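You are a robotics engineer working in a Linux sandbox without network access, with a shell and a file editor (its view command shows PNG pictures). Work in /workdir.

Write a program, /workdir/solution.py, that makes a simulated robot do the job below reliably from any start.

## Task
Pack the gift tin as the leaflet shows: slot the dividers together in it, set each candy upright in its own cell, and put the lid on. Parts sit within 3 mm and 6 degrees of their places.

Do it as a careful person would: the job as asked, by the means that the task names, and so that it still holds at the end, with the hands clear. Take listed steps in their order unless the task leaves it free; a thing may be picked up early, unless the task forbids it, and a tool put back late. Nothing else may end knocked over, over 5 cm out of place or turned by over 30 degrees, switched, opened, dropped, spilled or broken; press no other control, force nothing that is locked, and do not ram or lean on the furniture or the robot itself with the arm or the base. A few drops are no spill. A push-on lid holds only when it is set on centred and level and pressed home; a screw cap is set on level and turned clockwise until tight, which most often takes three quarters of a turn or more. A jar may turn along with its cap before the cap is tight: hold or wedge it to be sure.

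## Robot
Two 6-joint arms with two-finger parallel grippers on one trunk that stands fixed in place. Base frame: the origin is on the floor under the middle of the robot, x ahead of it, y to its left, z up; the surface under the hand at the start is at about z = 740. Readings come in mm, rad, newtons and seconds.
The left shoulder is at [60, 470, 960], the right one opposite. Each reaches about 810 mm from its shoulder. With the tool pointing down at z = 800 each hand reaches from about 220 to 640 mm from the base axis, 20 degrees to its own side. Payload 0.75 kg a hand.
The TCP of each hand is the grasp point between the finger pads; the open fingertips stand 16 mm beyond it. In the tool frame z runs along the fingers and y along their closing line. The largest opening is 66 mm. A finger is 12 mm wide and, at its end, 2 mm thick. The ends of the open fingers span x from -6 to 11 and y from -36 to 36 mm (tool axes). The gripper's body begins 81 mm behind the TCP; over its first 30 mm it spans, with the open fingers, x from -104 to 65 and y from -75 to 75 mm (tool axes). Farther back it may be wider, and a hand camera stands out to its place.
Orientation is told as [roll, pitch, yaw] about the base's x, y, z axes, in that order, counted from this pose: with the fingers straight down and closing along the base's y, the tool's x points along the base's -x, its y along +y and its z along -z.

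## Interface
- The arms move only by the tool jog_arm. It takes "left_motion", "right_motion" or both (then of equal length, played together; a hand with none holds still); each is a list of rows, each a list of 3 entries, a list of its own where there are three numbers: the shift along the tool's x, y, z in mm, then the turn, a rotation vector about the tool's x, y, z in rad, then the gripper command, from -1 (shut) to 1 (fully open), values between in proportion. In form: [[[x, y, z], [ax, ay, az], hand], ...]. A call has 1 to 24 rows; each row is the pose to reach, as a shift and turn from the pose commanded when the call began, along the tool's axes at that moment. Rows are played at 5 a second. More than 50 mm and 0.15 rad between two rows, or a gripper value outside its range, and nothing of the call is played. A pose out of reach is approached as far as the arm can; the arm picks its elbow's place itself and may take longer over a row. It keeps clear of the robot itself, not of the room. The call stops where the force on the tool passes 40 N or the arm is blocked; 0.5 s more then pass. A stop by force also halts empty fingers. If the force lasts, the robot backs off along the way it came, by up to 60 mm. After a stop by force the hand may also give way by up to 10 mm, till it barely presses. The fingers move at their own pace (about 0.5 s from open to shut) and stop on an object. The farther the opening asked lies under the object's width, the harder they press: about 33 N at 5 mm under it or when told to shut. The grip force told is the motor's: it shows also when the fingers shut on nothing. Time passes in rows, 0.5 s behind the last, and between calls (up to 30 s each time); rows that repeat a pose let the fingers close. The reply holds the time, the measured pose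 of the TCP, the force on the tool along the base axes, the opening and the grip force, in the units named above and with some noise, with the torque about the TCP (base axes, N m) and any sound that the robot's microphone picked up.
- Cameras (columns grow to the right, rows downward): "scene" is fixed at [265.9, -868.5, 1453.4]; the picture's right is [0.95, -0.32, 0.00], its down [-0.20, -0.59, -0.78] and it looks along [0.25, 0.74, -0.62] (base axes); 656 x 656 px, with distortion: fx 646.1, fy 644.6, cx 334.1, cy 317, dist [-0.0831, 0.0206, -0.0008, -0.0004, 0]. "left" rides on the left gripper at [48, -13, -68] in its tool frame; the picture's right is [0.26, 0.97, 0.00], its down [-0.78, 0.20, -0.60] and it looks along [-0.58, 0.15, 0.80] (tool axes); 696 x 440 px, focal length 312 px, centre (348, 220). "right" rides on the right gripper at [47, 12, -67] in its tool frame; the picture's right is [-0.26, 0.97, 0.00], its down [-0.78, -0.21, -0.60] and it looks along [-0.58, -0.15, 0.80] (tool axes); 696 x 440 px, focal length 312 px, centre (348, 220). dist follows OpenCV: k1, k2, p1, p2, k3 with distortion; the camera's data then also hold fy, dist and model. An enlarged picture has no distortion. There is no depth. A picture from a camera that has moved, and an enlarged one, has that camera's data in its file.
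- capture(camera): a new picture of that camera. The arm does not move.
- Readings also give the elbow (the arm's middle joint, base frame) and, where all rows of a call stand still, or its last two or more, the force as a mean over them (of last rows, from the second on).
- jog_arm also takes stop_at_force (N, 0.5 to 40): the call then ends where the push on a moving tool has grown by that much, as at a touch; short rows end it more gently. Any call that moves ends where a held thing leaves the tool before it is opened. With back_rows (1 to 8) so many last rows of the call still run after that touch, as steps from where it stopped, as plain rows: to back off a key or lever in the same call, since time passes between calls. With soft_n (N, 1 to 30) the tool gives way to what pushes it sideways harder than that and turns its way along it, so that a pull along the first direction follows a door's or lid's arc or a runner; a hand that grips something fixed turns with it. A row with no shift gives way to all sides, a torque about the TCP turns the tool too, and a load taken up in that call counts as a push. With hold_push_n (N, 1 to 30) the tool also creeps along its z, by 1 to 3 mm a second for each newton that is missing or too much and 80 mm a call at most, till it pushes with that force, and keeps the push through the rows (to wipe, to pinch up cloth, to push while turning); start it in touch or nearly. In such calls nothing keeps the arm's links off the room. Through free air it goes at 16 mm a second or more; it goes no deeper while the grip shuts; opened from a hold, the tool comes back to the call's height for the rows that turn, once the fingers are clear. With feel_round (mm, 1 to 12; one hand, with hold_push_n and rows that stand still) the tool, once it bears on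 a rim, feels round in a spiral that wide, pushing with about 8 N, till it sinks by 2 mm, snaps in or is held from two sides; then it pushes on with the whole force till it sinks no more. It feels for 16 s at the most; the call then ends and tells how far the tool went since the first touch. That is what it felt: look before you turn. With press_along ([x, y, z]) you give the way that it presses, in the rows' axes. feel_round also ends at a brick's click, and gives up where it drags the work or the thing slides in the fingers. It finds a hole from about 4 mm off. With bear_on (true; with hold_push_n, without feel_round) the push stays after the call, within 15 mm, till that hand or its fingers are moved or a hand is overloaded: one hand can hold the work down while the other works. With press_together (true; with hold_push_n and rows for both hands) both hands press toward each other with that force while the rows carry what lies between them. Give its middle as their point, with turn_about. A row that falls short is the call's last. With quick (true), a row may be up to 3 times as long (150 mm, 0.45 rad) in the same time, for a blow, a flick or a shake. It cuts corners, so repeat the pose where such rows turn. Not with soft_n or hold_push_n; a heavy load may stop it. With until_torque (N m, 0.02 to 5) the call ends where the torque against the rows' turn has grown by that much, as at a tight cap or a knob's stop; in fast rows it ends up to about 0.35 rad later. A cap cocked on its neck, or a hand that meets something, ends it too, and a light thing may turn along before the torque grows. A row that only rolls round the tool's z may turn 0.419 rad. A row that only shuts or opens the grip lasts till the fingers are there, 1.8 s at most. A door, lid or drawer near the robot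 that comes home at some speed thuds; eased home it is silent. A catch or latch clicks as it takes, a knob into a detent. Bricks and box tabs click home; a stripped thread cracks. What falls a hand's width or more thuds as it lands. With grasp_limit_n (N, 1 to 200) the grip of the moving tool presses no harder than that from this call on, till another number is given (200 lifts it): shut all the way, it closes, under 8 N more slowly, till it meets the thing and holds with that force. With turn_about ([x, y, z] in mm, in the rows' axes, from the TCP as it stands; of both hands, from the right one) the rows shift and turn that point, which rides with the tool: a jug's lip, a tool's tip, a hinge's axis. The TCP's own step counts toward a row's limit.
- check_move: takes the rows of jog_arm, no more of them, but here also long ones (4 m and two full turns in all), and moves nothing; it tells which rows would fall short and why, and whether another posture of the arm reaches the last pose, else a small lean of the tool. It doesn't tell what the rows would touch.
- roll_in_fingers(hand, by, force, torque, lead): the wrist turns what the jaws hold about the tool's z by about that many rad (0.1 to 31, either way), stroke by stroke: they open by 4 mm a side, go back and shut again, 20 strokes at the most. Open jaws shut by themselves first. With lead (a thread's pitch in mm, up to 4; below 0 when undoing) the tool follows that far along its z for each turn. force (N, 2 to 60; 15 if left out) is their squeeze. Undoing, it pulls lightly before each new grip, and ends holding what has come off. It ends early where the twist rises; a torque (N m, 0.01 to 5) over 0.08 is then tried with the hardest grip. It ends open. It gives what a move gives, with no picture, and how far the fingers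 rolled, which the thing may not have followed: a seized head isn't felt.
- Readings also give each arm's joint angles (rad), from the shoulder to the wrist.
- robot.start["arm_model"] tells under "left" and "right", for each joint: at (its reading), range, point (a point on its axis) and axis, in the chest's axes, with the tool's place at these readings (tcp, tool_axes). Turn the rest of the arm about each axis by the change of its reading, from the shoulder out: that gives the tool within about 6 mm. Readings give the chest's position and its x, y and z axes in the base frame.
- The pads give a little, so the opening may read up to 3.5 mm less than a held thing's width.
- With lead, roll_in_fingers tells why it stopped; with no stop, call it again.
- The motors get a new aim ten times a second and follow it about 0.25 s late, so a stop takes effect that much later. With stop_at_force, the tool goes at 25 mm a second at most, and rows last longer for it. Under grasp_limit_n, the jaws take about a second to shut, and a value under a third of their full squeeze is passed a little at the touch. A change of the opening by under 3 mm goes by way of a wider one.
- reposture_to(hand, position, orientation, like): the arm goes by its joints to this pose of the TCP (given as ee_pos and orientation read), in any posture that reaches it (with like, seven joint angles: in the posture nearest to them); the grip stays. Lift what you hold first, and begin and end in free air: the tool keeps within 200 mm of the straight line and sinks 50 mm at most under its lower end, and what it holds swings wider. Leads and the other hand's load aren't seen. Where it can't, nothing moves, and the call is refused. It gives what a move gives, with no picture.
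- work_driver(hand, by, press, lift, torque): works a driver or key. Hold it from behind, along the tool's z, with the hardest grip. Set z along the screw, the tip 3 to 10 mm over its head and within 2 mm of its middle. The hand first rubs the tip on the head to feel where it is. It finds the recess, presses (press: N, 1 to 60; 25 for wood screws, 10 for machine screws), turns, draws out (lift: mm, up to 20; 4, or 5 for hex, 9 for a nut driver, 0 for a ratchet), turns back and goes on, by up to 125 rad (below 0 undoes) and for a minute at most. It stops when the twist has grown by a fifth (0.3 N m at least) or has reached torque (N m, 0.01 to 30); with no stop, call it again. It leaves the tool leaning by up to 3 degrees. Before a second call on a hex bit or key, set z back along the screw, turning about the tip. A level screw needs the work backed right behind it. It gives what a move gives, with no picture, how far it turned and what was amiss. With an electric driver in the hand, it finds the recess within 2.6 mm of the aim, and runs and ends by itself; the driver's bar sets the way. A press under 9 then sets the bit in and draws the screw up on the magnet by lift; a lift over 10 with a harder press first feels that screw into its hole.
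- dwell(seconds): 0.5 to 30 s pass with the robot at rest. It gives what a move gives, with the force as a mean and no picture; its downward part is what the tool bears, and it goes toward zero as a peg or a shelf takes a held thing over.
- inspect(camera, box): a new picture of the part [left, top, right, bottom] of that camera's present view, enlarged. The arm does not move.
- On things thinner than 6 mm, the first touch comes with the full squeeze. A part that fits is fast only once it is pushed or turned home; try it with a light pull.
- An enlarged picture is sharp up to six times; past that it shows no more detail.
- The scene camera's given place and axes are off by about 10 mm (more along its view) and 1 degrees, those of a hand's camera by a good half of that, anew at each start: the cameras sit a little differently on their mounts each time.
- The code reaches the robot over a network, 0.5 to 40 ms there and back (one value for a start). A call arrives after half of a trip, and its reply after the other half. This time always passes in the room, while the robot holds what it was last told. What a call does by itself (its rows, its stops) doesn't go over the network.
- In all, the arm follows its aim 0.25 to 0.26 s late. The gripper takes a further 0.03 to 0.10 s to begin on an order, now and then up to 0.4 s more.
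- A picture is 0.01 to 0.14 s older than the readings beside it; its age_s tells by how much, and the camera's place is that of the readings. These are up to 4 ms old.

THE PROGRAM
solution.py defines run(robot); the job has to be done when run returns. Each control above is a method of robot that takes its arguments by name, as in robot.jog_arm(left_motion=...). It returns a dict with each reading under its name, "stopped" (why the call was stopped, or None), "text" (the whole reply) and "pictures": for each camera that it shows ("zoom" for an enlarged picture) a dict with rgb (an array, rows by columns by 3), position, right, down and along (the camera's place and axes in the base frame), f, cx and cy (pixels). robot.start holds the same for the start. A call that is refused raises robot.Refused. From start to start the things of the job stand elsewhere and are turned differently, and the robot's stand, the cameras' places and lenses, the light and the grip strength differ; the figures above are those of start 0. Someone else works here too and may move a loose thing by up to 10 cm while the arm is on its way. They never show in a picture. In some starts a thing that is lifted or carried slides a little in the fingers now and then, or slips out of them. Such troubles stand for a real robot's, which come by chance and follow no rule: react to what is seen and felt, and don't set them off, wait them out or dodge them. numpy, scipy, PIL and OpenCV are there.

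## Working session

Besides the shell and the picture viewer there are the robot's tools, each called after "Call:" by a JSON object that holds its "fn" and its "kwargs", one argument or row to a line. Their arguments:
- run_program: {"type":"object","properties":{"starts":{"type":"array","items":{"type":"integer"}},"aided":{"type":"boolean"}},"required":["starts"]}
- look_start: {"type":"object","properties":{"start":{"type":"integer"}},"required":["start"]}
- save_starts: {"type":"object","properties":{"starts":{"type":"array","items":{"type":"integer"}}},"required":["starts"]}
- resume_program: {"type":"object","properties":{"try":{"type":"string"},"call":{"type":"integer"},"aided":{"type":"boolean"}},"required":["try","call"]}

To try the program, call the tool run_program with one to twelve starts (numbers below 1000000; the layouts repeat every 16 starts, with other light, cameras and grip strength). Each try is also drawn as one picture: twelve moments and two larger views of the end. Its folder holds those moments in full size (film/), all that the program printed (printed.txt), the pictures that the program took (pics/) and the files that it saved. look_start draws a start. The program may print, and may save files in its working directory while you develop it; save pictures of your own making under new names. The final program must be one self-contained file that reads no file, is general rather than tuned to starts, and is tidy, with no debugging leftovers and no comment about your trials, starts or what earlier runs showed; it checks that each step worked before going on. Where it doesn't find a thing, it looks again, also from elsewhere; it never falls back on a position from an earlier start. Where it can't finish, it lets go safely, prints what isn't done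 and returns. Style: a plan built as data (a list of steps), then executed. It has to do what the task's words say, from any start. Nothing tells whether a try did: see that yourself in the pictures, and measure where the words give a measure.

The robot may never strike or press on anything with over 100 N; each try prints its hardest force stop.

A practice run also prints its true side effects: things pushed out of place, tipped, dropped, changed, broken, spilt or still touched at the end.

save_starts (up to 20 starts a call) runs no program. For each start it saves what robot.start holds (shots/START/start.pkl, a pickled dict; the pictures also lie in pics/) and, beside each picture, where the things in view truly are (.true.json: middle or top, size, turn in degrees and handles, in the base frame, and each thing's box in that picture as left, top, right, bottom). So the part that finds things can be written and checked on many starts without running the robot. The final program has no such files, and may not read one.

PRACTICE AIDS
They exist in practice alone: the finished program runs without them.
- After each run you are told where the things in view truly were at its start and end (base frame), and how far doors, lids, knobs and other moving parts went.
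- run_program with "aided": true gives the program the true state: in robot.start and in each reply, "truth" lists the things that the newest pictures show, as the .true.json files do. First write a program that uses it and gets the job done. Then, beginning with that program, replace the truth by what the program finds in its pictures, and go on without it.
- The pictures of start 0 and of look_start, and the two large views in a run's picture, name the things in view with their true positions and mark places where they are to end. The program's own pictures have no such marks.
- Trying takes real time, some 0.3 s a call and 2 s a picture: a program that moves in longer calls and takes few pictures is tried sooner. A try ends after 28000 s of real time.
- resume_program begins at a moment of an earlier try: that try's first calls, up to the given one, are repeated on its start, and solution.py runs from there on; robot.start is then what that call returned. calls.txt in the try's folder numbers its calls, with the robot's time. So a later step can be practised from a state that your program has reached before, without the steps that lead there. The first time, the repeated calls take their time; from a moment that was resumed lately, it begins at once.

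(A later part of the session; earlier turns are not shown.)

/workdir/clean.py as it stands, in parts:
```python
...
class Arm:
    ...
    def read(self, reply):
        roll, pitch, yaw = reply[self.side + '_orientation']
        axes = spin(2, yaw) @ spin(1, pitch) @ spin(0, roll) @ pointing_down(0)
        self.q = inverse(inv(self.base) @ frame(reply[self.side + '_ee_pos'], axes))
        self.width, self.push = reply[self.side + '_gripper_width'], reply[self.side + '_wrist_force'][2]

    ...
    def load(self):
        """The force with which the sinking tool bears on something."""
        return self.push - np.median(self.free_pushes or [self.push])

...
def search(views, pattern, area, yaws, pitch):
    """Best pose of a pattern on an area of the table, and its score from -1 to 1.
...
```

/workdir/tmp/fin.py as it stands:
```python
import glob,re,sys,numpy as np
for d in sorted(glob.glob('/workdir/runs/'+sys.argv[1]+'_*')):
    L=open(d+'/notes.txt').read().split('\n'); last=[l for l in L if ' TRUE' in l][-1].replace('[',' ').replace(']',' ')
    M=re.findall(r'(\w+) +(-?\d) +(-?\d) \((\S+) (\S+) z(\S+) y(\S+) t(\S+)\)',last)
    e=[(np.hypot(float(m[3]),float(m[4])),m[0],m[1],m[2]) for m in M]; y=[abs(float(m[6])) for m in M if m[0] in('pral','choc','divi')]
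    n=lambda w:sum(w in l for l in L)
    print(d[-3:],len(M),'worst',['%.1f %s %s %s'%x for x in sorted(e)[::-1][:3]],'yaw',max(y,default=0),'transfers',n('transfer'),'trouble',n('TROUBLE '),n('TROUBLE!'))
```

Call:
{"fn": "run_program", "kwargs": {
  "starts": [94,100,101,102,103,104,105,106,107,108,109,111],
  "aided": true
}}

```text
start 94: the program ran to its end; ended at 1495 s after 1031 calls; force stops 0; side effects: none; picture: runs/039_start94/film.png
truly, at the start (base frame, mm): gift tin middle [615.0, 142.0, 761.0], turned -89.0 degrees; short divider middle [356.0, 304.0, 756.0], turned 18.0 degrees; long divider middle [368.0, 266.0, 756.0], turned 18.0 degrees; short divider middle [381.0, 228.0, 756.0], turned 18.0 degrees; long divider middle [394.0, 190.0, 756.0], turned 18.0 degrees; pecan praline middle [328.0, -205.0, 755.0], turned -4.0 degrees; divinity candy middle [412.0, 53.0, 755.0], turned 82.0 degrees; pecan chocolate middle [679.0, -317.0, 755.0], turned -37.0 degrees; pecan praline middle [496.0, -301.0, 759.0], turned 13.0 degrees; foil truffle middle [383.0, -30.0, 755.0], turned -30.0 degrees; pecan praline middle [546.0, -374.0, 755.0], turned 117.0 degrees; pecan chocolate middle [615.0, -9.0, 755.0], turned 72.0 degrees; divinity candy middle [489.0, -174.0, 759.0], turned -1.0 degrees; pecan praline middle [286.0, -70.0, 755.0], turned 84.0 degrees; window lid middle [601.0, 393.0, 759.0], turned 88.0 degrees; divider block middle [375.0, 247.0, 747.0], turned -72.0 degrees
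truly, at the end (base frame, mm): gift tin middle [347.0, -5.0, 761.0], turned -88.0 degrees; short divider middle [348.0, -35.0, 753.0], turned -178.0 degrees; long divider middle [374.0, -5.0, 753.0], turned 92.0 degrees; short divider middle [346.0, 24.0, 753.0], turned -178.0 degrees; long divider middle [320.0, -7.0, 753.0], turned 92.0 degrees; pecan praline middle [398.0, 54.0, 758.0], turned -87.0 degrees; divinity candy middle [401.0, -4.0, 758.0], turned -87.0 degrees; pecan chocolate middle [293.0, 52.0, 758.0], turned 92.0 degrees; pecan praline middle [350.0, -62.0, 758.0], turned -88.0 degrees; foil truffle middle [346.0, -6.0, 758.0], turned 116.0 degrees; pecan praline middle [296.0, -64.0, 758.0], turned 92.0 degrees; pecan chocolate middle [402.0, -60.0, 758.0], turned 93.0 degrees; divinity candy middle [294.0, -8.0, 758.0], turned -87.0 degrees; pecan praline middle [346.0, 54.0, 758.0], turned -88.0 degrees; window lid middle [346.0, -6.0, 790.0], turned 92.0 degrees; blue flavor card middle [431.0, 638.0, 766.0], turned -90.0 degrees
close: injected slip
close: injected slip
calls 1031 pics 182 cpu 75

start 100: the program ran to its end; ended at 2131 s after 1321 calls; force stops 0; side effects: gt lid is still touched; picture: runs/039_start100/film.png
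truly, at the start (base frame, mm): gift tin middle [554.0, 30.0, 761.0], turned -177.0 degrees; short divider middle [386.0, 363.0, 756.0], turned 14.0 degrees; long divider middle [396.0, 324.0, 756.0], turned 14.0 degrees; short divider middle [406.0, 285.0, 756.0], turned 14.0 degrees; long divider middle [416.0, 247.0, 756.0], turned 14.0 degrees; pecan praline middle [268.0, 36.0, 755.0], turned -114.0 degrees; divinity candy middle [385.0, -156.0, 759.0], turned 168.0 degrees; pecan chocolate middle [518.0, -383.0, 755.0], turned 81.0 degrees; pecan praline middle [357.0, -304.0, 759.0], turned -11.0 degrees; foil truffle middle [606.0, -116.0, 755.0], turned 112.0 degrees; pecan praline middle [364.0, -30.0, 755.0], turned 149.0 degrees; pecan chocolate middle [524.0, -319.0, 759.0], turned -134.0 degrees; divinity candy middle [481.0, -259.0, 759.0], turned -11.0 degrees; pecan praline middle [370.0, 44.0, 755.0], turned -80.0 degrees; window lid middle [641.0, 313.0, 759.0], turned 172.0 degrees; candy tray middle [425.0, -220.0, 744.0], turned -90.0 degrees
truly, at the end (base frame, mm): gift tin middle [357.0, -1.0, 761.0], turned -176.0 degrees; short divider middle [328.0, -3.0, 753.0], turned -86.0 degrees; long divider middle [359.0, -28.0, 753.0], turned -176.0 degrees; short divider middle [386.0, 1.0, 753.0], turned 94.0 degrees; long divider middle [355.0, 25.0, 753.0], turned 4.0 degrees; pecan praline middle [417.0, 3.0, 758.0], turned -177.0 degrees; divinity candy middle [353.0, 52.0, 758.0], turned 4.0 degrees; pecan chocolate middle [303.0, -56.0, 758.0], turned 7.0 degrees; pecan praline middle [420.0, -50.0, 758.0], turned 7.0 degrees; foil truffle middle [357.0, 0.0, 758.0], turned 144.0 degrees; pecan praline middle [299.0, -5.0, 758.0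], turned 6.0 degrees; pecan chocolate middle [412.0, 56.0, 758.0], turned 5.0 degrees; divinity candy middle [362.0, -54.0, 758.0], turned 4.0 degrees; pecan praline middle [295.0, 46.0, 758.0], turned -175.0 degrees; window lid middle [255.0, 10.0, 827.0], turned -174.0 degrees; blue flavor card middle [381.0, 638.0, 766.0], turned -90.0 degrees
close: injected slip
close: the lid is not where it was
close: the lid is not where it was
close: the lid is not where it was
close: the lid is not where it was
close: the lid is not where it was
NOT DONE close
calls 1321 pics 328 cpu 143

start 101: the program ran to its end; ended at 1455 s after 999 calls; force stops 0; side effects: none; picture: runs/039_start101/film.png
truly, at the start (base frame, mm): gift tin middle [494.0, 68.0, 761.0], turned -93.0 degrees; short divider middle [395.0, 380.0, 756.0], turned -6.0 degrees; long divider middle [391.0, 340.0, 756.0], turned -6.0 degrees; short divider middle [387.0, 300.0, 756.0], turned -6.0 degrees; long divider middle [383.0, 261.0, 756.0], turned -6.0 degrees; pecan praline middle [555.0, -110.0, 759.0], turned -41.0 degrees; divinity candy middle [621.0, 66.0, 755.0], turned -156.0 degrees; pecan chocolate middle [346.0, 123.0, 755.0], turned -93.0 degrees; pecan praline middle [371.0, 181.0, 755.0], turned -3.0 degrees; foil truffle middle [389.0, -173.0, 755.0], turned -92.0 degrees; pecan praline middle [376.0, -88.0, 755.0], turned 98.0 degrees; pecan chocolate middle [314.0, -121.0, 755.0], turned 41.0 degrees; divinity candy middle [561.0, -202.0, 759.0], turned -167.0 degrees; pecan praline middle [287.0, -3.0, 755.0], turned -138.0 degrees; window lid middle [633.0, 359.0, 759.0], turned -79.0 degrees; divider block middle [389.0, 320.0, 747.0], turned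 -96.0 degrees
truly, at the end (base frame, mm): gift tin middle [345.0, 3.0, 761.0], turned -93.0 degrees; short divider middle [344.0, -26.0, 753.0], turned 176.0 degrees; long divider middle [372.0, 2.0, 753.0], turned 87.0 degrees; short divider middle [347.0, 33.0, 753.0], turned 177.0 degrees; long divider middle [319.0, 5.0, 753.0], turned 87.0 degrees; pecan praline middle [402.0, 60.0, 758.0], turned -93.0 degrees; divinity candy middle [399.0, 1.0, 758.0], turned 87.0 degrees; pecan chocolate middle [296.0, 66.0, 758.0], turned -93.0 degrees; pecan praline middle [349.0, 62.0, 758.0], turned 87.0 degrees; foil truffle middle [345.0, 4.0, 758.0], turned -67.0 degrees; pecan praline middle [289.0, -52.0, 758.0], turned -95.0 degrees; pecan chocolate middle [394.0, -59.0, 758.0], turned -93.0 degrees; divinity candy middle [292.0, 7.0, 758.0], turned -93.0 degrees; pecan praline middle [343.0, -54.0, 758.0], turned 86.0 degrees; window lid middle [345.0, 4.0, 790.0], turned -93.0 degrees; divider block middle [389.0, 320.0, 747.0], turned -96.0 degrees
close: injected slip
close: injected slip
calls 999 pics 177 cpu 73

start 102: the program ran to its end; ended at 1459 s after 1015 calls; force stops 0; side effects: none; picture: runs/039_start102/film.png
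truly, at the start (base frame, mm): gift tin middle [568.0, -16.0, 761.0], turned 3.0 degrees; short divider middle [358.0, 262.0, 756.0], turned 5.0 degrees; long divider middle [362.0, 222.0, 756.0], turned 5.0 degrees; short divider middle [366.0, 182.0, 756.0], turned 5.0 degrees; long divider middle [369.0, 142.0, 756.0], turned 5.0 degrees; pecan praline middle [569.0, -278.0, 759.0], turned 140.0 degrees; divinity candy middle [648.0, -179.0, 755.0], turned -144.0 degrees; pecan chocolate middle [399.0, -356.0, 759.0], turned -26.0 degrees; pecan praline middle [387.0, 51.0, 755.0], turned -113.0 degrees; foil truffle middle [640.0, -409.0, 755.0], turned 129.0 degrees; pecan praline middle [288.0, -200.0, 755.0], turned 109.0 degrees; pecan chocolate middle [340.0, -87.0, 755.0], turned 158.0 degrees; divinity candy middle [307.0, -373.0, 755.0], turned -144.0 degrees; pecan praline middle [567.0, -363.0, 759.0], turned 179.0 degrees; window lid middle [657.0, 317.0, 759.0], turned 35.0 degrees; candy tray middle [475.0, -270.0, 744.0], turned -90.0 degrees
truly, at the end (base frame, mm): gift tin middle [360.0, -9.0, 761.0], turned 2.0 degrees; short divider middle [331.0, -10.0, 753.0], turned -88.0 degrees; long divider middle [361.0, -36.0, 753.0], turned -178.0 degrees; short divider middle [389.0, -8.0, 753.0], turned 92.0 degrees; long divider middle [359.0, 18.0, 753.0], turned 2.0 degrees; pecan praline middle [418.0, -7.0, 758.0], turned -178.0 degrees; divinity candy middle [362.0, -62.0, 758.0], turned -178.0 degrees; pecan chocolate middle [417.0, 45.0, 758.0], turned -179.0 degrees; pecan praline middle [300.0, 43.0, 758.0], turned 1.0 degrees; foil truffle middle [360.0, -9.0, 758.0], turned -86.0 degrees; pecan praline middle [419.0, -60.0,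 758.0], turned -178.0 degrees; pecan chocolate middle [304.0, -63.0, 758.0], turned -176.0 degrees; divinity candy middle [358.0, 44.0, 758.0], turned -178.0 degrees; pecan praline middle [301.0, -9.0, 758.0], turned -178.0 degrees; window lid middle [360.0, -10.0, 790.0], turned -178.0 degrees; blue flavor card middle [431.0, 588.0, 766.0], turned -90.0 degrees
close: injected slip
close: injected slip
calls 1015 pics 184 cpu 73

start 103: the program ran to its end; ended at 1681 s after 1151 calls; force stops 0; side effects: none; picture: runs/039_start103/film.png
truly, at the start (base frame, mm): gift tin middle [561.0, 142.0, 761.0], turned -180.0 degrees; short divider middle [424.0, 405.0, 756.0], turned -20.0 degrees; long divider middle [410.0, 367.0, 756.0], turned -20.0 degrees; short divider middle [397.0, 329.0, 756.0], turned -20.0 degrees; long divider middle [383.0, 292.0, 756.0], turned -20.0 degrees; pecan praline middle [434.0, -324.0, 755.0], turned -172.0 degrees; divinity candy middle [654.0, -320.0, 755.0], turned 134.0 degrees; pecan chocolate middle [386.0, 111.0, 755.0], turned -65.0 degrees; pecan praline middle [535.0, -158.0, 759.0], turned -110.0 degrees; foil truffle middle [316.0, 69.0, 755.0], turned -164.0 degrees; pecan praline middle [314.0, -74.0, 755.0], turned 98.0 degrees; pecan chocolate middle [598.0, 1.0, 755.0], turned 25.0 degrees; divinity candy middle [572.0, -89.0, 759.0], turned 3.0 degrees; pecan praline middle [685.0, -229.0, 755.0], turned -56.0 degrees; window lid middle [734.0, 407.0, 759.0], turned -4.0 degrees; divider block middle [404.0, 348.0, 747.0], turned -110.0 degrees
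truly, at the end (base frame, mm): gift tin middle [347.0, 53.0, 761.0], turned 178.0 degrees; short divider middle [318.0, 54.0, 753.0], turned -91.0 degrees; long divider middle [347.0, 26.0, 753.0], turned -2.0 degrees; short divider middle [377.0, 52.0, 753.0], turned 89.0 degrees; long divider middle [348.0, 80.0, 753.0], turned -2.0 degrees; pecan praline middle [291.0, 107.0, 758.0], turned 1.0 degrees; divinity candy middle [349.0, 106.0, 758.0], turned -178.0 degrees; pecan chocolate middle [407.0, 102.0, 758.0], turned -180.0 degrees; pecan praline middle [408.0, 51.0, 758.0], turned -178.0 degrees; foil truffle middle [346.0, 53.0, 758.0], turned 103.0 degrees; pecan praline middle [291.0, 52.0, 758.0], turned 178.0 degrees; pecan chocolate middle [289.0, 0.0, 758.0], turned 3.0 degrees; divinity candy middle [347.0, -1.0, 758.0], turned -3.0 degrees; pecan praline middle [406.0, -3.0, 758.0], turned 0.0 degrees; window lid middle [347.0, 54.0, 790.0], turned 178.0 degrees; divider block middle [404.0, 348.0, 747.0], turned -110.0 degrees
close: injected slip
close: injected slip
calls 1151 pics 187 cpu 77

start 104: the program ran to its end; ended at 1436 s after 997 calls; force stops 0; side effects: none; picture: runs/039_start104/film.png
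truly, at the start (base frame, mm): gift tin middle [512.0, 24.0, 761.0], turned 178.0 degrees; short divider middle [380.0, 344.0, 756.0], turned 17.0 degrees; long divider middle [392.0, 305.0, 756.0], turned 17.0 degrees; short divider middle [403.0, 267.0, 756.0], turned 17.0 degrees; long divider middle [415.0, 229.0, 756.0], turned 17.0 degrees; pecan praline middle [661.0, -226.0, 755.0], turned 167.0 degrees; divinity candy middle [295.0, -381.0, 755.0], turned -134.0 degrees; pecan chocolate middle [293.0, 73.0, 755.0], turned 152.0 degrees; pecan praline middle [363.0, 58.0, 755.0], turned -62.0 degrees; foil truffle middle [539.0, -178.0, 759.0], turned -97.0 degrees; pecan praline middle [345.0, -98.0, 755.0], turned -136.0 degrees; pecan chocolate middle [290.0, -250.0, 755.0], turned -160.0 degrees; divinity candy middle [669.0, -330.0, 755.0], turned -73.0 degrees; pecan praline middle [599.0, -414.0, 755.0], turned -173.0 degrees; window lid middle [631.0, 304.0, 759.0], turned -102.0 degrees; candy tray middle [475.0, -270.0, 744.0], turned -90.0 degrees
truly, at the end (base frame, mm): gift tin middle [356.0, -9.0, 761.0], turned 177.0 degrees; short divider middle [385.0, -10.0, 753.0], turned 87.0 degrees; long divider middle [358.0, 18.0, 753.0], turned 177.0 degrees; short divider middle [327.0, -7.0, 753.0], turned -92.0 degrees; long divider middle [355.0, -35.0, 753.0], turned 177.0 degrees; pecan praline middle [299.0, 48.0, 758.0], turned -3.0 degrees; divinity candy middle [353.0, -61.0, 758.0], turned 177.0 degrees; pecan chocolate middle [295.0, -59.0, 758.0], turned 178.0 degrees; pecan praline middle [411.0, -63.0, 758.0], turned 178.0 degrees; foil truffle middle [355.0, -8.0, 758.0], turned -10.0 degrees; pecan praline middle [296.0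, -6.0, 758.0], turned 177.0 degrees; pecan chocolate middle [416.0, 43.0, 758.0], turned -3.0 degrees; divinity candy middle [357.0, 45.0, 758.0], turned -3.0 degrees; pecan praline middle [414.0, -11.0, 758.0], turned 177.0 degrees; window lid middle [355.0, -9.0, 790.0], turned 177.0 degrees; blue flavor card middle [431.0, 588.0, 766.0], turned -90.0 degrees
close: injected slip
close: injected slip
calls 997 pics 175 cpu 68

start 105: the program ran to its end; ended at 1485 s after 1006 calls; force stops 0; side effects: none; picture: runs/039_start105/film.png
truly, at the start (base frame, mm): gift tin middle [478.0, -34.0, 761.0], turned -15.0 degrees; short divider middle [401.0, 264.0, 756.0], turned -6.0 degrees; long divider middle [396.0, 224.0, 756.0], turned -6.0 degrees; short divider middle [392.0, 184.0, 756.0], turned -6.0 degrees; long divider middle [388.0, 145.0, 756.0], turned -6.0 degrees; pecan praline middle [295.0, -105.0, 755.0], turned -149.0 degrees; divinity candy middle [311.0, 48.0, 755.0], turned 87.0 degrees; pecan chocolate middle [376.0, -227.0, 759.0], turned 126.0 degrees; pecan praline middle [415.0, -301.0, 759.0], turned 59.0 degrees; foil truffle middle [610.0, -256.0, 755.0], turned 159.0 degrees; pecan praline middle [656.0, -330.0, 755.0], turned -85.0 degrees; pecan chocolate middle [643.0, 44.0, 755.0], turned -66.0 degrees; divinity candy middle [504.0, -342.0, 759.0], turned -29.0 degrees; pecan praline middle [342.0, -352.0, 759.0], turned -52.0 degrees; window lid middle [627.0, 243.0, 759.0], turned 170.0 degrees; divider block middle [394.0, 204.0, 747.0], turned -96.0 degrees
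truly, at the end (base frame, mm): gift tin middle [356.0, 4.0, 761.0], turned -14.0 degrees; short divider middle [385.0, -3.0, 753.0], turned 76.0 degrees; long divider middle [362.0, 30.0, 753.0], turned 166.0 degrees; short divider middle [328.0, 11.0, 753.0], turned -104.0 degrees; long divider middle [350.0, -22.0, 753.0], turned 166.0 degrees; pecan praline middle [413.0, -10.0, 758.0], turned -15.0 degrees; divinity candy middle [369.0, 56.0, 758.0], turned -14.0 degrees; pecan chocolate middle [286.0, -34.0, 758.0], turned 167.0 degrees; pecan praline middle [400.0, -60.0, 758.0], turned 167.0 degrees; foil truffle middle [356.0, 5.0, 758.0], turned -122.0 degrees; pecan praline middle [310.0, 69.0, 758.0], turned -15.0 degrees; pecan chocolate middle [426.0, 42.0, 758.0], turned -14.0 degrees; divinity candy middle [343.0, -49.0, 758.0], turned -12.0 degrees; pecan praline middle [298.0, 18.0, 758.0], turned 167.0 degrees; window lid middle [355.0, 4.0, 790.0], turned 166.0 degrees; parts block middle [475.0, 660.0, 749.0], turned -90.0 degrees
close: injected slip
close: injected slip
calls 1006 pics 182 cpu 70

start 106: the program ran to its end; ended at 1338 s after 943 calls; force stops 0; side effects: none; picture: runs/039_start106/film.png
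truly, at the start (base frame, mm): gift tin middle [594.0, 73.0, 761.0], turned -168.0 degrees; short divider middle [420.0, 399.0, 756.0], turned -5.0 degrees; long divider middle [417.0, 359.0, 756.0], turned -5.0 degrees; short divider middle [413.0, 319.0, 756.0], turned -5.0 degrees; long divider middle [410.0, 279.0, 756.0], turned -5.0 degrees; pecan praline middle [341.0, -247.0, 755.0], turned -172.0 degrees; divinity candy middle [538.0, -368.0, 755.0], turned -53.0 degrees; pecan chocolate middle [437.0, 43.0, 755.0], turned 165.0 degrees; pecan praline middle [651.0, -352.0, 755.0], turned -138.0 degrees; foil truffle middle [635.0, -93.0, 755.0], turned 101.0 degrees; pecan praline middle [284.0, -276.0, 755.0], turned -152.0 degrees; pecan chocolate middle [432.0, -277.0, 759.0], turned -96.0 degrees; divinity candy middle [466.0, -143.0, 759.0], turned -126.0 degrees; pecan praline middle [400.0, 135.0, 755.0], turned -40.0 degrees; window lid middle [734.0, 319.0, 759.0], turned -114.0 degrees; divider block middle [415.0, 339.0, 747.0], turned -95.0 degrees
truly, at the end (base frame, mm): gift tin middle [362.0, -6.0, 761.0], turned -178.0 degrees; short divider middle [333.0, -7.0, 753.0], turned -88.0 degrees; long divider middle [363.0, -32.0, 753.0], turned -178.0 degrees; short divider middle [392.0, -5.0, 753.0], turned 92.0 degrees; long divider middle [361.0, 21.0, 753.0], turned 2.0 degrees; pecan praline middle [304.0, -8.0, 758.0], turned -178.0 degrees; divinity candy middle [364.0, -59.0, 758.0], turned 2.0 degrees; pecan chocolate middle [305.0, -60.0, 758.0], turned -177.0 degrees; pecan praline middle [422.0, -57.0, 758.0], turned -178.0 degrees; foil truffle middle [362.0, -6.0, 758.0], turned -138.0 degrees; pecan praline middle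 [420.0, -4.0, 758.0], turned 3.0 degrees; pecan chocolate middle [418.0, 49.0, 758.0], turned 2.0 degrees; divinity candy middle [359.0, 48.0, 758.0], turned 2.0 degrees; pecan praline middle [302.0, 46.0, 758.0], turned -177.0 degrees; window lid middle [361.0, -5.0, 790.0], turned 2.0 degrees; blue flavor card middle [431.0, 638.0, 766.0], turned -90.0 degrees
close: injected slip
close: injected slip
calls 943 pics 175 cpu 69

start 107: the program ran to its end; ended at 1608 s after 1144 calls; force stops 0; side effects: none; picture: runs/039_start107/film.png
truly, at the start (base frame, mm): gift tin middle [511.0, 110.0, 761.0], turned -169.0 degrees; short divider middle [377.0, 378.0, 756.0], turned -10.0 degrees; long divider middle [371.0, 339.0, 756.0], turned -10.0 degrees; short divider middle [364.0, 299.0, 756.0], turned -10.0 degrees; long divider middle [357.0, 260.0, 756.0], turned -10.0 degrees; pecan praline middle [574.0, -178.0, 759.0], turned -106.0 degrees; divinity candy middle [475.0, -31.0, 755.0], turned -109.0 degrees; pecan chocolate middle [613.0, -329.0, 755.0], turned -26.0 degrees; pecan praline middle [364.0, 125.0, 755.0], turned -112.0 degrees; foil truffle middle [377.0, -240.0, 759.0], turned 131.0 degrees; pecan praline middle [406.0, -105.0, 759.0], turned -171.0 degrees; pecan chocolate middle [293.0, 39.0, 755.0], turned -132.0 degrees; divinity candy middle [541.0, -71.0, 759.0], turned -78.0 degrees; pecan praline middle [302.0, -218.0, 755.0], turned -44.0 degrees; window lid middle [643.0, 397.0, 759.0], turned -78.0 degrees; divider block middle [367.0, 319.0, 747.0], turned -100.0 degrees
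truly, at the end (base frame, mm): gift tin middle [341.0, 51.0, 761.0], turned -178.0 degrees; short divider middle [311.0, 51.0, 753.0], turned 92.0 degrees; long divider middle [341.0, 25.0, 753.0], turned 2.0 degrees; short divider middle [370.0, 53.0, 753.0], turned 93.0 degrees; long divider middle [339.0, 78.0, 753.0], turned 2.0 degrees; pecan praline middle [402.0, 0.0, 758.0], turned -178.0 degrees; divinity candy middle [339.0, 104.0, 758.0], turned 2.0 degrees; pecan chocolate middle [284.0, -3.0, 758.0], turned 180.0 degrees; pecan praline middle [400.0, 54.0, 758.0], turned 1.0 degrees; foil truffle middle [340.0, 52.0, 758.0], turned 45.0 degrees; pecan praline middle [282.0, 103.0, 758.0], turned 1.0 degrees; pecan chocolate middle [398.0, 105.0, 758.0], turned 5.0 degrees; divinity candy middle [342.0, -3.0, 758.0], turned 3.0 degrees; pecan praline middle [282.0, 50.0, 758.0], turned -178.0 degrees; window lid middle [340.0, 52.0, 790.0], turned -178.0 degrees; blue flavor card middle [431.0, 688.0, 766.0], turned -90.0 degrees
close: injected slip
close: injected slip
calls 1144 pics 186 cpu 70

start 108: the program ran to its end; ended at 2198 s after 1414 calls; force stops 0; side effects: gt lid on the floor; picture: runs/039_start108/film.png
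truly, at the start (base frame, mm): gift tin middle [547.0, 132.0, 761.0], turned -86.0 degrees; short divider middle [418.0, 416.0, 756.0], turned -11.0 degrees; long divider middle [410.0, 377.0, 756.0], turned -11.0 degrees; short divider middle [403.0, 337.0, 756.0], turned -11.0 degrees; long divider middle [395.0, 298.0, 756.0], turned -11.0 degrees; pecan praline middle [297.0, -177.0, 755.0], turned 169.0 degrees; divinity candy middle [321.0, -98.0, 755.0], turned 2.0 degrees; pecan chocolate middle [352.0, 66.0, 755.0], turned 50.0 degrees; pecan praline middle [551.0, -8.0, 755.0], turned 16.0 degrees; foil truffle middle [658.0, -251.0, 755.0], turned -148.0 degrees; pecan praline middle [314.0, -31.0, 755.0], turned -95.0 degrees; pecan chocolate middle [416.0, 81.0, 755.0], turned 165.0 degrees; divinity candy middle [316.0, -308.0, 755.0], turned 141.0 degrees; pecan praline middle [442.0, -142.0, 759.0], turned -130.0 degrees; window lid middle [689.0, 352.0, 759.0], turned 91.0 degrees; divider block middle [406.0, 357.0, 747.0], turned -101.0 degrees
truly, at the end (base frame, mm): gift tin middle [342.0, 48.0, 761.0], turned -85.0 degrees; short divider middle [344.0, 19.0, 753.0], turned -175.0 degrees; long divider middle [368.0, 50.0, 753.0], turned 95.0 degrees; short divider middle [339.0, 77.0, 753.0], turned -175.0 degrees; long divider middle [315.0, 46.0, 753.0], turned 95.0 degrees; pecan praline middle [338.0, 106.0, 758.0], turned 95.0 degrees; divinity candy middle [290.0, 42.0, 758.0], turned -83.0 degrees; pecan praline middle [391.0, 110.0, 758.0], turned 94.0 degrees; foil truffle middle [342.0, 48.0, 758.0], turned -150.0 degrees; pecan praline middle [348.0, -11.0, 758.0], turned -85.0 degrees; pecan chocolate middle [399.0, -6.0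, 758.0], turned 96.0 degrees; divinity candy middle [395.0, 52.0, 758.0], turned -85.0 degrees; pecan praline middle [295.0, -14.0, 758.0], turned 94.0 degrees; window lid middle [225.0, -24.0, 66.0], turned 87.0 degrees; divider block middle [406.0, 357.0, 747.0], turned -101.0 degrees; sign board middle [605.0, 760.0, 762.0], turned -90.0 degrees
pack praline -1 0: the praline is not where it was
pack truffle 0 0: the fingers met something on the way to the truffle
close: injected slip
close: injected slip
close: the left arm stopped: stopped in row 23 (left hand): the held thing left the tool; the commanded pose is now the measured one
close: the lid is not where it was
close: the lid is not where it was
close: the lid is not where it was
NOT DONE close
calls 1414 pics 341 cpu 138

start 109: the program ran to its end; ended at 1782 s after 1065 calls; force stops 0; side effects: none; picture: runs/039_start109/film.png
truly, at the start (base frame, mm): gift tin middle [415.0, 40.0, 761.0], turned -136.0 degrees; short divider middle [390.0, 330.0, 756.0], turned -2.0 degrees; long divider middle [389.0, 290.0, 756.0], turned -2.0 degrees; short divider middle [387.0, 250.0, 756.0], turned -2.0 degrees; long divider middle [386.0, 210.0, 756.0], turned -2.0 degrees; pecan praline middle [292.0, -255.0, 755.0], turned -29.0 degrees; divinity candy middle [657.0, -193.0, 755.0], turned 66.0 degrees; pecan chocolate middle [621.0, -79.0, 755.0], turned 102.0 degrees; pecan praline middle [479.0, -423.0, 755.0], turned 32.0 degrees; foil truffle middle [655.0, -296.0, 755.0], turned 57.0 degrees; pecan praline middle [296.0, -123.0, 755.0], turned -41.0 degrees; pecan chocolate middle [541.0, -197.0, 759.0], turned 71.0 degrees; divinity candy middle [386.0, -428.0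, 755.0], turned 48.0 degrees; pecan praline middle [660.0, -359.0, 755.0], turned -72.0 degrees; window lid middle [655.0, 314.0, 759.0], turned 59.0 degrees; candy tray middle [477.0, -260.0, 744.0], turned -91.0 degrees
truly, at the end (base frame, mm): gift tin middle [351.0, 7.0, 761.0], turned -106.0 degrees; short divider middle [343.0, -22.0, 753.0], turned -16.0 degrees; long divider middle [376.0, -1.0, 753.0], turned 74.0 degrees; short divider middle [359.0, 34.0, 753.0], turned 164.0 degrees; long divider middle [325.0, 13.0, 753.0], turned 74.0 degrees; pecan praline middle [334.0, -51.0, 758.0], turned 74.0 degrees; divinity candy middle [657.0, -193.0, 755.0], turned 66.0 degrees; pecan chocolate middle [660.0, -3.0, 755.0], turned 103.0 degrees; pecan praline middle [283.0, -36.0, 758.0], turned -106.0 degrees; foil truffle middle [655.0, -296.0, 755.0], turned 57.0 degrees; pecan praline middle [366.0, 63.0, 758.0], turned 74.0 degrees; pecan chocolate middle [315.0, 77.0, 758.0], turned -105.0 degrees; divinity candy middle [386.0, -428.0, 755.0], turned 48.0 degrees; pecan praline middle [418.0, 48.0, 758.0], turned -108.0 degrees; window lid middle [655.0, 314.0, 759.0], turned 59.0 degrees; blue flavor card middle [431.0, 588.0, 766.0], turned -90.0 degrees
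pack chocolate -1 -1: the chocolate is not where it was
pack chocolate -1 -1: the chocolate cannot be brought to its place
pack chocolate -1 -1: the chocolate cannot be brought to its place
pack chocolate -1 -1: the chocolate cannot be brought to its place
pack chocolate -1 -1: the chocolate cannot be brought to its place
pack chocolate -1 -1: the chocolate cannot be brought to its place
NOT DONE pack chocolate -1 -1
calls 1065 pics 305 cpu 177

start 111: the program ran to its end; ended at 1586 s after 1108 calls; force stops 0; side effects: none; picture: runs/039_start111/film.png
truly, at the start (base frame, mm): gift tin middle [487.0, 121.0, 761.0], turned 0.0 degrees; short divider middle [374.0, 432.0, 756.0], turned -9.0 degrees; long divider middle [367.0, 393.0, 756.0], turned -9.0 degrees; short divider middle [361.0, 353.0, 756.0], turned -9.0 degrees; long divider middle [354.0, 314.0, 756.0], turned -9.0 degrees; pecan praline middle [295.0, -174.0, 755.0], turned -59.0 degrees; divinity candy middle [622.0, -196.0, 755.0], turned 90.0 degrees; pecan chocolate middle [522.0, -105.0, 759.0], turned 136.0 degrees; pecan praline middle [610.0, -325.0, 755.0], turned 44.0 degrees; foil truffle middle [287.0, -13.0, 755.0], turned 42.0 degrees; pecan praline middle [372.0, -322.0, 755.0], turned -162.0 degrees; pecan chocolate middle [305.0, 109.0, 755.0], turned -177.0 degrees; divinity candy middle [637.0, 119.0, 755.0], turned 69.0 degrees; pecan praline middle [627.0, 49.0, 755.0], turned -21.0 degrees; window lid middle [647.0, 397.0, 759.0], turned -9.0 degrees; candy tray middle [475.0, -170.0, 744.0], turned -90.0 degrees
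truly, at the end (base frame, mm): gift tin middle [348.0, 50.0, 761.0], turned -1.0 degrees; short divider middle [318.0, 50.0, 753.0], turned -90.0 degrees; long divider middle [347.0, 23.0, 753.0], turned -1.0 degrees; short divider middle [376.0, 49.0, 753.0], turned 89.0 degrees; long divider middle [348.0, 76.0, 753.0], turned -1.0 degrees; pecan praline middle [406.0, 49.0, 758.0], turned 179.0 degrees; divinity candy middle [348.0, 102.0, 758.0], turned 179.0 degrees; pecan chocolate middle [406.0, 102.0, 758.0], turned -179.0 degrees; pecan praline middle [289.0, 51.0, 758.0], turned 179.0 degrees; foil truffle middle [346.0, 50.0, 758.0], turned -50.0 degrees; pecan praline middle [290.0, 105.0, 758.0], turned 179.0 degrees; pecan chocolate middle [288.0, -2.0, 758.0], turned 179.0 degrees; divinity candy middle [347.0, -3.0, 758.0], turned 179.0 degrees; pecan praline middle [405.0, -4.0, 758.0], turned -1.0 degrees; window lid middle [347.0, 51.0, 790.0], turned 179.0 degrees; divider block middle [364.0, 373.0, 747.0], turned -99.0 degrees
close: injected slip
close: injected slip
calls 1108 pics 178 cpu 75
```

```bash
cd /workdir && python tmp/fin.py 039; for s in 100 108; do echo "--- $s"; grep -v '~' runs/039_start$s/notes.txt | sed -n '/== close/,$p' | grep -v 'TRUE\|confirm\|rack\|calib\|stock' | cut -c1-140 | head -22; done; echo; grep -h 'INJECT' runs/039_*/notes.txt | cut -c1-100 | sed 's/INJECT lid from//'
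```

```text
100 13 worst ['2.4 choc -1 -1', '2.1 pral -1 1', '1.5 pral 1 0'] yaw 3.0 transfers 24 trouble 1 6
101 14 worst ['2.0 choc 1 1', '1.9 pral -1 0', '1.4 choc -1 -1'] yaw 2.0 transfers 21 trouble 2 2
102 14 worst ['2.1 pral -1 0', '1.5 pral 1 -1', '1.5 choc -1 -1'] yaw 2.0 transfers 21 trouble 2 2
103 14 worst ['4.0 pral -1 0', '3.1 choc -1 -1', '2.4 pral 1 0'] yaw 5.0 transfers 26 trouble 2 2
104 14 worst ['2.5 pral -1 1', '2.3 choc -1 -1', '1.9 divi 0 -1'] yaw 1.0 transfers 21 trouble 2 2
105 14 worst ['2.2 pral 1 -1', '2.0 pral -1 1', '1.2 divi 0 1'] yaw 2.0 transfers 20 trouble 2 2
106 14 worst ['1.4 wind 0 0', '1.4 choc -1 -1', '1.3 divi 0 1'] yaw 1.0 transfers 19 trouble 2 2
107 14 worst ['1.7 pral -1 1', '1.4 wind 0 0', '1.4 foil 0 0'] yaw 3.0 transfers 22 trouble 4 2
108 13 worst ['2.2 choc 1 1', '1.7 divi 0 1', '1.5 pral 1 -1'] yaw 2.0 transfers 27 trouble 3 8
109 9 worst ['1.8 pral -1 0', '1.4 choc 1 1', '1.4 pral -1 1'] yaw 2.0 transfers 12 trouble 0 6
111 14 worst ['2.0 foil 0 0', '1.6 choc 1 1', '1.6 divi 0 1'] yaw 2.0 transfers 22 trouble 3 2
t94 14 worst ['1.9 pral -1 0', '1.8 choc -1 -1', '1.5 pral 1 -1'] yaw 1.0 transfers 22 trouble 2 2
--- 100
[885] == close
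[885] transfer left lid [642. 312.] -> [358.19  -2.92] lean 15 [-1.07  0.8   1.2   0.22  1.05 -1.14]
[889]    fit lid 222 0.87 [-4.63 -0.18 -1.79 -0.05 -0.15 -0.62]
[899]    gripped lid 25.0 [ 0.36 -0.29 -0.57  0.15  0.09 -0.21] [ 1.28 -0.13  2.14]
[901]    fit held 88 0.96 [-0.36 -0.09  1.63 -0.05 -0.15  0.04]
[904] INJECT lid from [238.4    5.9  869.67] in tin frame [-118.85   18.85  128.97]
[904] TROUBLE injected slip
[904] TROUBLE! Trouble('injected slip') False
[913]    fit fallen 85 0.28 [-1.18 -0.89 -2.52  0.54 -2.47 -1.46]
[918]    fit fallen 118 0.38 [-2.48  3.39  3.01 -0.24 -0.97 -0.47]
[981] transfer left lid [230. -36.] -> [358.16  -1.62] lean 10 [-0.95  0.79  1.2  -0.17  1.04  0.73]
[986]    fit lid 42 0.18 [ 30.11 -17.16  -0.33   0.02  -0.03  -2.27]
[986] TROUBLE! Trouble('the lid is not where it was') False
[995]    fit fallen 86 0.28 [ 39.49  24.14  23.15 -15.9    6.02   1.96]
[1000]    fit fallen 102 0.33 [ 46.91 -26.18  29.5  -11.08   5.4   -2.38]
[1066] transfer right lid [230. -36.] -> [358.27  -2.04] lean 15 [ 1.07  0.74  1.32 -0.2   0.88  0.82]
[1069]    fit lid 40 0.16 [  8.04 -28.98   1.05  -0.07  -0.05  15.37]
[1069] TROUBLE! Trouble('the lid is not where it was') False
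[1078]    fit fallen 107 0.35 [ -5.38 -45.54  26.03   3.19  11.31  14.89]
[1083]    fit fallen 77 0.25 [ -8.39 -35.69  26.23   3.36  10.54  14.63]
[1149] transfer left lid [230. -24.] -> [358.25  -2.12] lean 25 [-1.14  0.79  1.25  0.45  1.02 -1.51]
[1154]    fit lid 46 0.19 [-4.38 -1.33  2.66  0.08 -0.32  0.74]
--- 108
[1097] == close
[1097] transfer left lid [686. 348.] -> [337.68  44.01] lean 25 [-1.16  0.62  1.61  0.63  0.76 -1.39]
[1101]    fit lid 236 0.98 [-0.36 -3.22  1.38  0.12 -0.16 -1.04]
[1111]    gripped lid 24.7 [ 1.95 -0.37  1.07 -0.25  0.45 -0.21] [-0.58 -0.29  1.59]
[1113]    fit held 108 0.92 [ 0.09 -0.95  0.75 -0.06 -0.09  0.01]
[1115] INJECT lid from [579.89 173.14 848.32] in tin frame [ 110.43 -252.    105.85]
[1115] TROUBLE injected slip
[1115] TROUBLE! Trouble('injected slip') False
[1123]    fit fallen 274 0.9 [-0.37  1.35 -1.09 -0.02  0.06  0.75]
[1123] transfer left lid [578.89 172.45] -> [337.68  44.01] lean 15 [-1.06  0.59  1.6   0.24  0.7  -0.49]
[1126]    fit lid 208 0.97 [-0.3  -0.56  1.29  0.37 -0.42  0.03]
[1137]    gripped lid 24.8 [ 2.04 -0.51  1.65 -0.18  0.28 -0.17] [-0.59 -0.23  0.68]
[1139]    fit held 107 0.86 [-0.51 -1.1   0.83  0.13 -0.25 -0.  ]
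[1141]    fit tin 124 0.99 [ 0.3   0.34 -0.72  0.08 -0.05  0.16]
[1143] INJECT lid from [273.21  81.46 858.62] in tin frame [ 42.16  61.35 119.22]
[1143] TROUBLE injected slip
[1143] TROUBLE! Trouble('injected slip') False
[1152]    fit fallen 272 0.89 [ 2.67  7.09 -1.28 -0.52 -0.54  0.37]
[1152] transfer left lid [267.32  82.34] -> [337.59  44.38] lean 10 [-1.06  0.65  1.48  0.22  0.88 -0.82]
[1154]    fit lid 209 0.95 [ 0.91  1.9   1.13  0.1  -0.07 -0.06]
[1164]    gripped lid 24.7 [-1.08 -0.04 -0.76  0.07  0.39  0.04] [0.06 0.06 0.41]
[1166]    fit held 114 0.98 [-0.49 -0.48  1.12  0.06  0.14  0.25]

[904]  [238.4    5.9  869.67] in tin frame [-118.85   18.85  128.97]
[904]  [342.44   4.37 795.21] in tin frame [ 0.21 -0.08 55.37]
[938]  [340.81   3.21 805.49] in tin frame [-0.29 -0.65 66.84]
[924]  [339.27  54.56 841.35] in tin frame [-20.46  62.86 101.06]
[952]  [361.37  -5.27 857.21] in tin frame [ -1.34   1.62 117.37]
[1066]  [344.43  49.41 807.16] in tin frame [-1.13 -1.02 67.48]
[1094]  [346.19  51.01 808.  ] in tin frame [ 0.65  0.61 68.7 ]
[897]  [371.53  31.31 825.81] in tin frame [ -9.31 -37.23  85.63]
[930]  [360.88  -5.71 795.35] in tin frame [-0.02  0.52 55.23]
[908]  [361.22   8.07 802.84] in tin frame [ 0.24  2.25 62.35]
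[939]  [364.82  10.71 811.59] in tin frame [-3.2  -1.86 71.43]
[842]  [397.82 176.21 855.14] in tin frame [ 46.6  175.34 114.9 ]
[873]  [359.96  -0.84 795.43] in tin frame [-0.82  1.18 54.99]
[1059]  [571.24 266.22 796.16] in tin frame [233.32 209.07  53.13]
[1087]  [310.4   45.98 857.18] in tin frame [-33.99  -3.82 118.75]
[1115]  [579.89 173.14 848.32] in tin frame [ 110.43 -252.    105.85]
[1143]  [273.21  81.46 858.62] in tin frame [ 42.16  61.35 119.22]
[1015]  [558.66 218.26 804.9 ] in tin frame [204.44 173.34  64.8 ]
[1043]  [347.03  50.64 803.28] in tin frame [-2.69  1.19 63.81]
[940]  [361.77  -5.81 814.6 ] in tin frame [ 0.09 -3.28 74.42]
[971]  [355.44  -5.2  808.99] in tin frame [ 0.94  0.33 69.26]
```

```bash
cd /workdir && grep -v '~' runs/039_start109/notes.txt | sed -n '/== pack chocolate -1 -1/,$p' | grep -v 'TRUE\|rack' | cut -c1-150 | head -24; grep -h 'fit fallen' runs/039_*/notes.txt | awk '{print $4,$5}' | tr '\n' ';'
```

```text
[659] == pack chocolate -1 -1
[659] transfer right chocolate [628.8  -88.12] -> [ 490. -220.] lean 30 [ 0.75  0.89  1.24 -0.51  1.26  2.2 ]
[662]    fit chocolate 0 0.0 [16.97 12.73 -0.    0.    0.   44.77]
[662] TROUBLE! Trouble('the chocolate is not where it was') False
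[673]    calib left 148 0.92
[677]    calib left 209 0.96
[735]    confirm truffle [ 662.98 -303.14] truffle 0.98 [ 660.1 -305.4]
[737]    confirm divinity [ 665.88 -200.59] divinity 0.98 [ 663.73 -202.63]
[739]    confirm divinity [ 390.98 -434.32] divinity 1.0 [ 389.17 -436.  ]
[742]    confirm chocolate [669.83 -10.02] chocolate 0.9 [671.62  -8.32]
[742]    stock truf[ 660 -305] divi[ 664 -203] divi[ 389 -436] choc[672  -8] 
[742] TROUBLE! Trouble('the chocolate cannot be brought to its place') False
[753]    calib left 399 0.99
[757]    calib left 170 0.98
[814]    confirm truffle [ 663.22 -303.4 ] truffle 0.98 [ 660.34 -305.52]
[816]    confirm divinity [ 665.87 -200.14] divinity 0.98 [ 663.72 -202.5 ]
[818]    confirm divinity [ 391.29 -434.46] divinity 1.0 [ 389.58 -435.91]
[821]    confirm chocolate [669.49 -10.05] chocolate 0.9 [671.64  -7.91]
[821]    stock truf[ 660 -306] divi[ 664 -203] divi[ 390 -436] choc[672  -8] 
[821] TROUBLE! Trouble('the chocolate cannot be brought to its place') False
[832]    calib left 399 0.99
[836]    calib left 206 0.96
[894]    confirm truffle [ 662.45 -302.36] truffle 1.0 [ 660.25 -305.07]
[896]    confirm divinity [ 665.98 -200.01] divinity 0.97 [ 663.77 -201.96]
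85 0.28;118 0.38;86 0.28;102 0.33;107 0.35;77 0.25;95 0.31;61 0.2;97 0.31;63 0.2;290 0.94;291 0.94;280 0.91;282 0.93;291 0.95;282 0.92;279 0.9;295 0.95;287 0.93;281 0.91;271 0.88;290 0.94;282 0.94;292 0.94;274 0.9;272 0.89;23 0.07;20 0.07;36 0.12;21 0.07;37 0.12;21 0.07;295 0.95;297 0.96;291 0.94;296 0.96;
```

```bash
cd /workdir && python - <<'EOF'
import glob,re,pickle,numpy as np
n=0;tr={}
for d in sorted(glob.glob('runs/0[2-3]*')):
    try: L=open(d+'/notes.txt').read().split('\n')
    except: continue
    kind=None; n+=1
    for l in L:
        m=re.search(r'\] transfer \w+ ([a-z ]+) \[',l)
        if m: kind=m.group(1); tr[kind]=tr.get(kind,0)+1; k0=int(l[1:l.index(']')])
        if 'left the tool' in l and 'TROUBLE!' in l:
            k=int(l[1:l.index(']')])
            try:
                log=pickle.load(open(d+'/log.pkl','rb')); side='left' if 'left arm' in l else 'right'; p=log[k][2][side+'_ee_pos']
            except Exception as e: p=None
            print(d[5:],kind,'call',k-k0,re.search(r'row \d+',l).group(0),p)
print(n,tr)
EOF
grep -v '~' runs/039_start103/notes.txt | grep -n 'TRUE\|INJECT\|gripped lid\|put lid\|fit held\|fit fallen\|== close\|== review' | tail -22 | cut -c1-130; python -c "
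import pickle;s=pickle.load(open('shots/0/start.pkl','rb'));print(s['arm_model']['left']['range'])"
```

```text
030_start20 praline call 13 row 6 [355.7, -295.0, 796.8]
030_start21 chocolate call 12 row 6 [309.6, -104.0, 788.2]
030_start23 praline call 15 row 6 [528.0, -163.1, 796.8]
030_start23 praline call 16 row 13 [368.5, 22.4, 878.7]
030_start24 praline call 13 row 5 [367.8, 47.2, 784.1]
030_start26 chocolate call 12 row 5 [432.0, 17.1, 826.7]
030_start28 chocolate call 12 row 5 [347.3, 64.2, 788.1]
030_start30 divinity call 11 row 4 [405.9, 52.1, 780.1]
033_start36 praline call 14 row 12 [414.9, -110.1, 822.0]
035_start64 long divider call 104 row 19 [400.9, 214.1, 988.1]
035_start65 praline call 19 row 5 [273.0, -47.3, 881.6]
035_start69 chocolate call 17 row 5 [492.0, 201.0, 787.7]
035_start73 divinity call 13 row 4 [312.8, 39.5, 775.8]
038_start94 lid call 17 row 1 [604.2, 390.2, 806.0]
038_start94 lid call 104 row 14 [356.3, 2.3, 853.8]
039_start108 lid call 15 row 23 [246.0, 44.1, 892.5]
104 {'tin': 99, 'chocolate': 240, 'truffle': 73, 'long divider': 179, 'short divider': 146, 'praline': 428, 'lid': 84, 'divinity': 140}
280:[1021]    fit held 43 0.72 [-0.24  0.24 -0.   -0.   -0.   -0.36]
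284:[1046] TRUE pral[-1  1](0.8 -1.3 z18 y3 t0) pral[1 0](1.4 0.1 z18 y3 t0) pral[-1  0](1.7 -3.0 z18 y0 t0) pral[ 1 -1](2.3 -1.6 
302:[1046] == close
305:[1059]    gripped lid 25.0 [ 0.85  0.72 -0.25 -0.27  0.47 -0.06] [-0.13  0.17  0.22]
306:[1061]    fit held 94 0.78 [-0.32 -0.45  1.68 -0.28  0.05  0.23]
308:[1066] INJECT lid from [344.43  49.41 807.16] in tin frame [-1.13 -1.02 67.48]
311:[1075]    fit fallen 291 0.95 [-0.49  2.36  3.79 -4.26  0.25  0.63]
314:[1087]    gripped lid 25.0 [-0.3  -0.39  0.15 -0.09  0.33 -0.31] [-0.    0.02  0.3 ]
315:[1089]    fit held 96 0.88 [ 0.31  0.37  1.07  0.09 -0.08  0.02]
317:[1094] INJECT lid from [346.19  51.01 808.  ] in tin frame [ 0.65  0.61 68.7 ]
320:[1103]    fit fallen 282 0.92 [-1.99 -1.18 -2.19  0.58 -0.09 -0.2 ]
323:[1116]    gripped lid 25.0 [ 0.58  0.49 -0.03  0.12  0.   -0.24] [-0.08  0.12  0.12]
324:[1118]    fit held 87 0.8 [-0.26  0.38  1.26  0.24  0.1   0.01]
326:[1122]    fit held 85 0.78 [-0.16  0.1   0.04 -0.09 -0.01  0.03]
330:[1129] TRUE wind[0 0](-1.0 -0.0 z67 y0 t0)
332:[1136] TRUE wind[0 0](-1.0 -0.0 z50 y0 t0)
333:[1137]    fit held 88 0.81 [ 0.28 -0.01 -0.05 -0.03  0.42 -0.07]
335:[1137] TRUE wind[0 0](-1.0 -0.0 z50 y0 t0)
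337:[1142] TRUE wind[0 0](0.0 -1.0 z50 y0 t0)
338:[1142]    put lid [ 1.06 -0.42 -0.94 -0.01  0.01  0.13] 17.1
340:[1147] TRUE wind[0 0](-0.0 1.0 z50 y0 t0)
343:[1151] TRUE shor[-1  0](0.3 -0.0 z13 y91 t0) long[ 0 -1](0.9 -0.3 z13 y0 t0) shor[1 0](0.7 0.0 z13 y91 t0) long[0 1](0.1 0.4 z
[[-3.05433, 3.05433], [-1.81514, 1.22173], [0.0, 0.0], [0.03491, 3.10669], [-3.05433, 3.05433], [-1.8326, 2.19911], [-3.05433, 3.05433]]
```

```bash
cd /workdir && grep -v '~' runs/039_start103/notes.txt | sed -n '/== pack praline -1 0/,/== pack praline 1 0/p' | head -48 | grep -v 'fit held\|hover' | cut -c1-150; echo ...; grep -v '~' runs/039_start103/notes.txt | sed -n '/== review/,/== close/p' | grep 'sits\|fit tin' | cut -c1-100;  grep 'TRUE' runs/039_start103/notes.txt | tail -1 | cut -c130-
```

```text
[494] == pack praline -1 0
[494] transfer right praline [312.37 -74.7 ] -> [291.32  47.26] lean 0 [1.14 0.98 0.93 0.05 1.2  1.12]
[496]    fit praline 59 0.98 [ 2.81 -1.64 -0.    0.    0.    1.11]
[506]    gripped praline 33.3 [-0.26  0.07  1.   -0.01  0.14 -0.09] [-0.07 -0.22  0.4 ]
[510]    fit tin 152 0.96 [ 0.79  0.41 -0.3   0.33  0.5   0.01]
[513]    fit tin 132 0.93 [ 0.23  0.3  -0.39  0.08  0.4   0.02]
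[526]    put praline [ 0.37  0.17  2.43 -0.08 -0.11  0.1 ] 0.3
[530]    fit tin 337 0.94 [-0.56 -0.32 -0.44  0.43  0.58  0.05]
[531]    fit praline 60 1.0 [ 0.5  -0.69  0.    0.    0.   -0.23]
[531] TRUE pral[-1  1](1.7 -0.3 z18 y-5 t0) pral[-1  0](0.7 -0.0 z18 y-1 t0)
[531]    sits praline [ 0.89 -0.52  0.01 -0.08 -0.4  -0.14]
[531] == pack praline 1 0
[1046] == pack praline -1 0
[1046]    sits praline [ 1.65 -1.13  0.01 -0.08 -0.39 -0.12]
[1046] == pack praline 1 0
...
[995]    fit tin 431 0.98 [-0.48  0.38 -0.06  0.89  0.09  0.04]
[1004]    sits praline [-1.45  1.5   0.    0.02  0.   -4.01]
[1045]    fit tin 386 0.96 [-2.19  0.96 -0.06  0.21 -0.52 -0.12]
[1046]    sits praline [-0.7   1.49  0.02  0.89  0.07  2.45]
[1046]    sits praline [ 1.65 -1.13  0.01 -0.08 -0.39 -0.12]
[1046]    sits praline [ 1.29  0.8  -0.   -0.05  0.09  3.03]
[1046]    sits praline [ 1.13 -0.7   0.01 -0.61  0.13  1.18]
[1046]    sits chocolate [ 0.81  1.65  0.    0.02 -0.02  1.93]
[1046]    sits chocolate [ 0.14  0.09  0.    0.02 -0.01  3.42]
[1046]    sits divinity [-0.5   0.42 -0.01 -0.91 -0.12  3.04]
[1046]    sits divinity [ 0.29  0.4   0.   -0.01 -0.   -1.41]
[1046]    sits truffle [-0.46 -1.84 -0.    0.02 -0.06  0.08]
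y0 t0) pral[-1  1](0.8 -1.3 z18 y3 t0) divi[0 1](0.1 -0.3 z18 y4 t0) choc[1 1](-0.4 -2.3 z18 y2 t0) pral[1 0](2.4 0.1 z18 y4 t0) foil[0 0](-1.0 -0.0 z18 y105 t0) pral[-1  0](2.7 -3.0 z18 y0 t0) choc[-1 -1](2.6 -1.7 z18 y5 t0) divi[ 0 -1](1.9 -0.6 z18 y-1 t0) pral[ 1 -1](2.3 -0.6 z18 y2 t0) wind[0 0](-0.0 1.0 z50 y0 t0)
```

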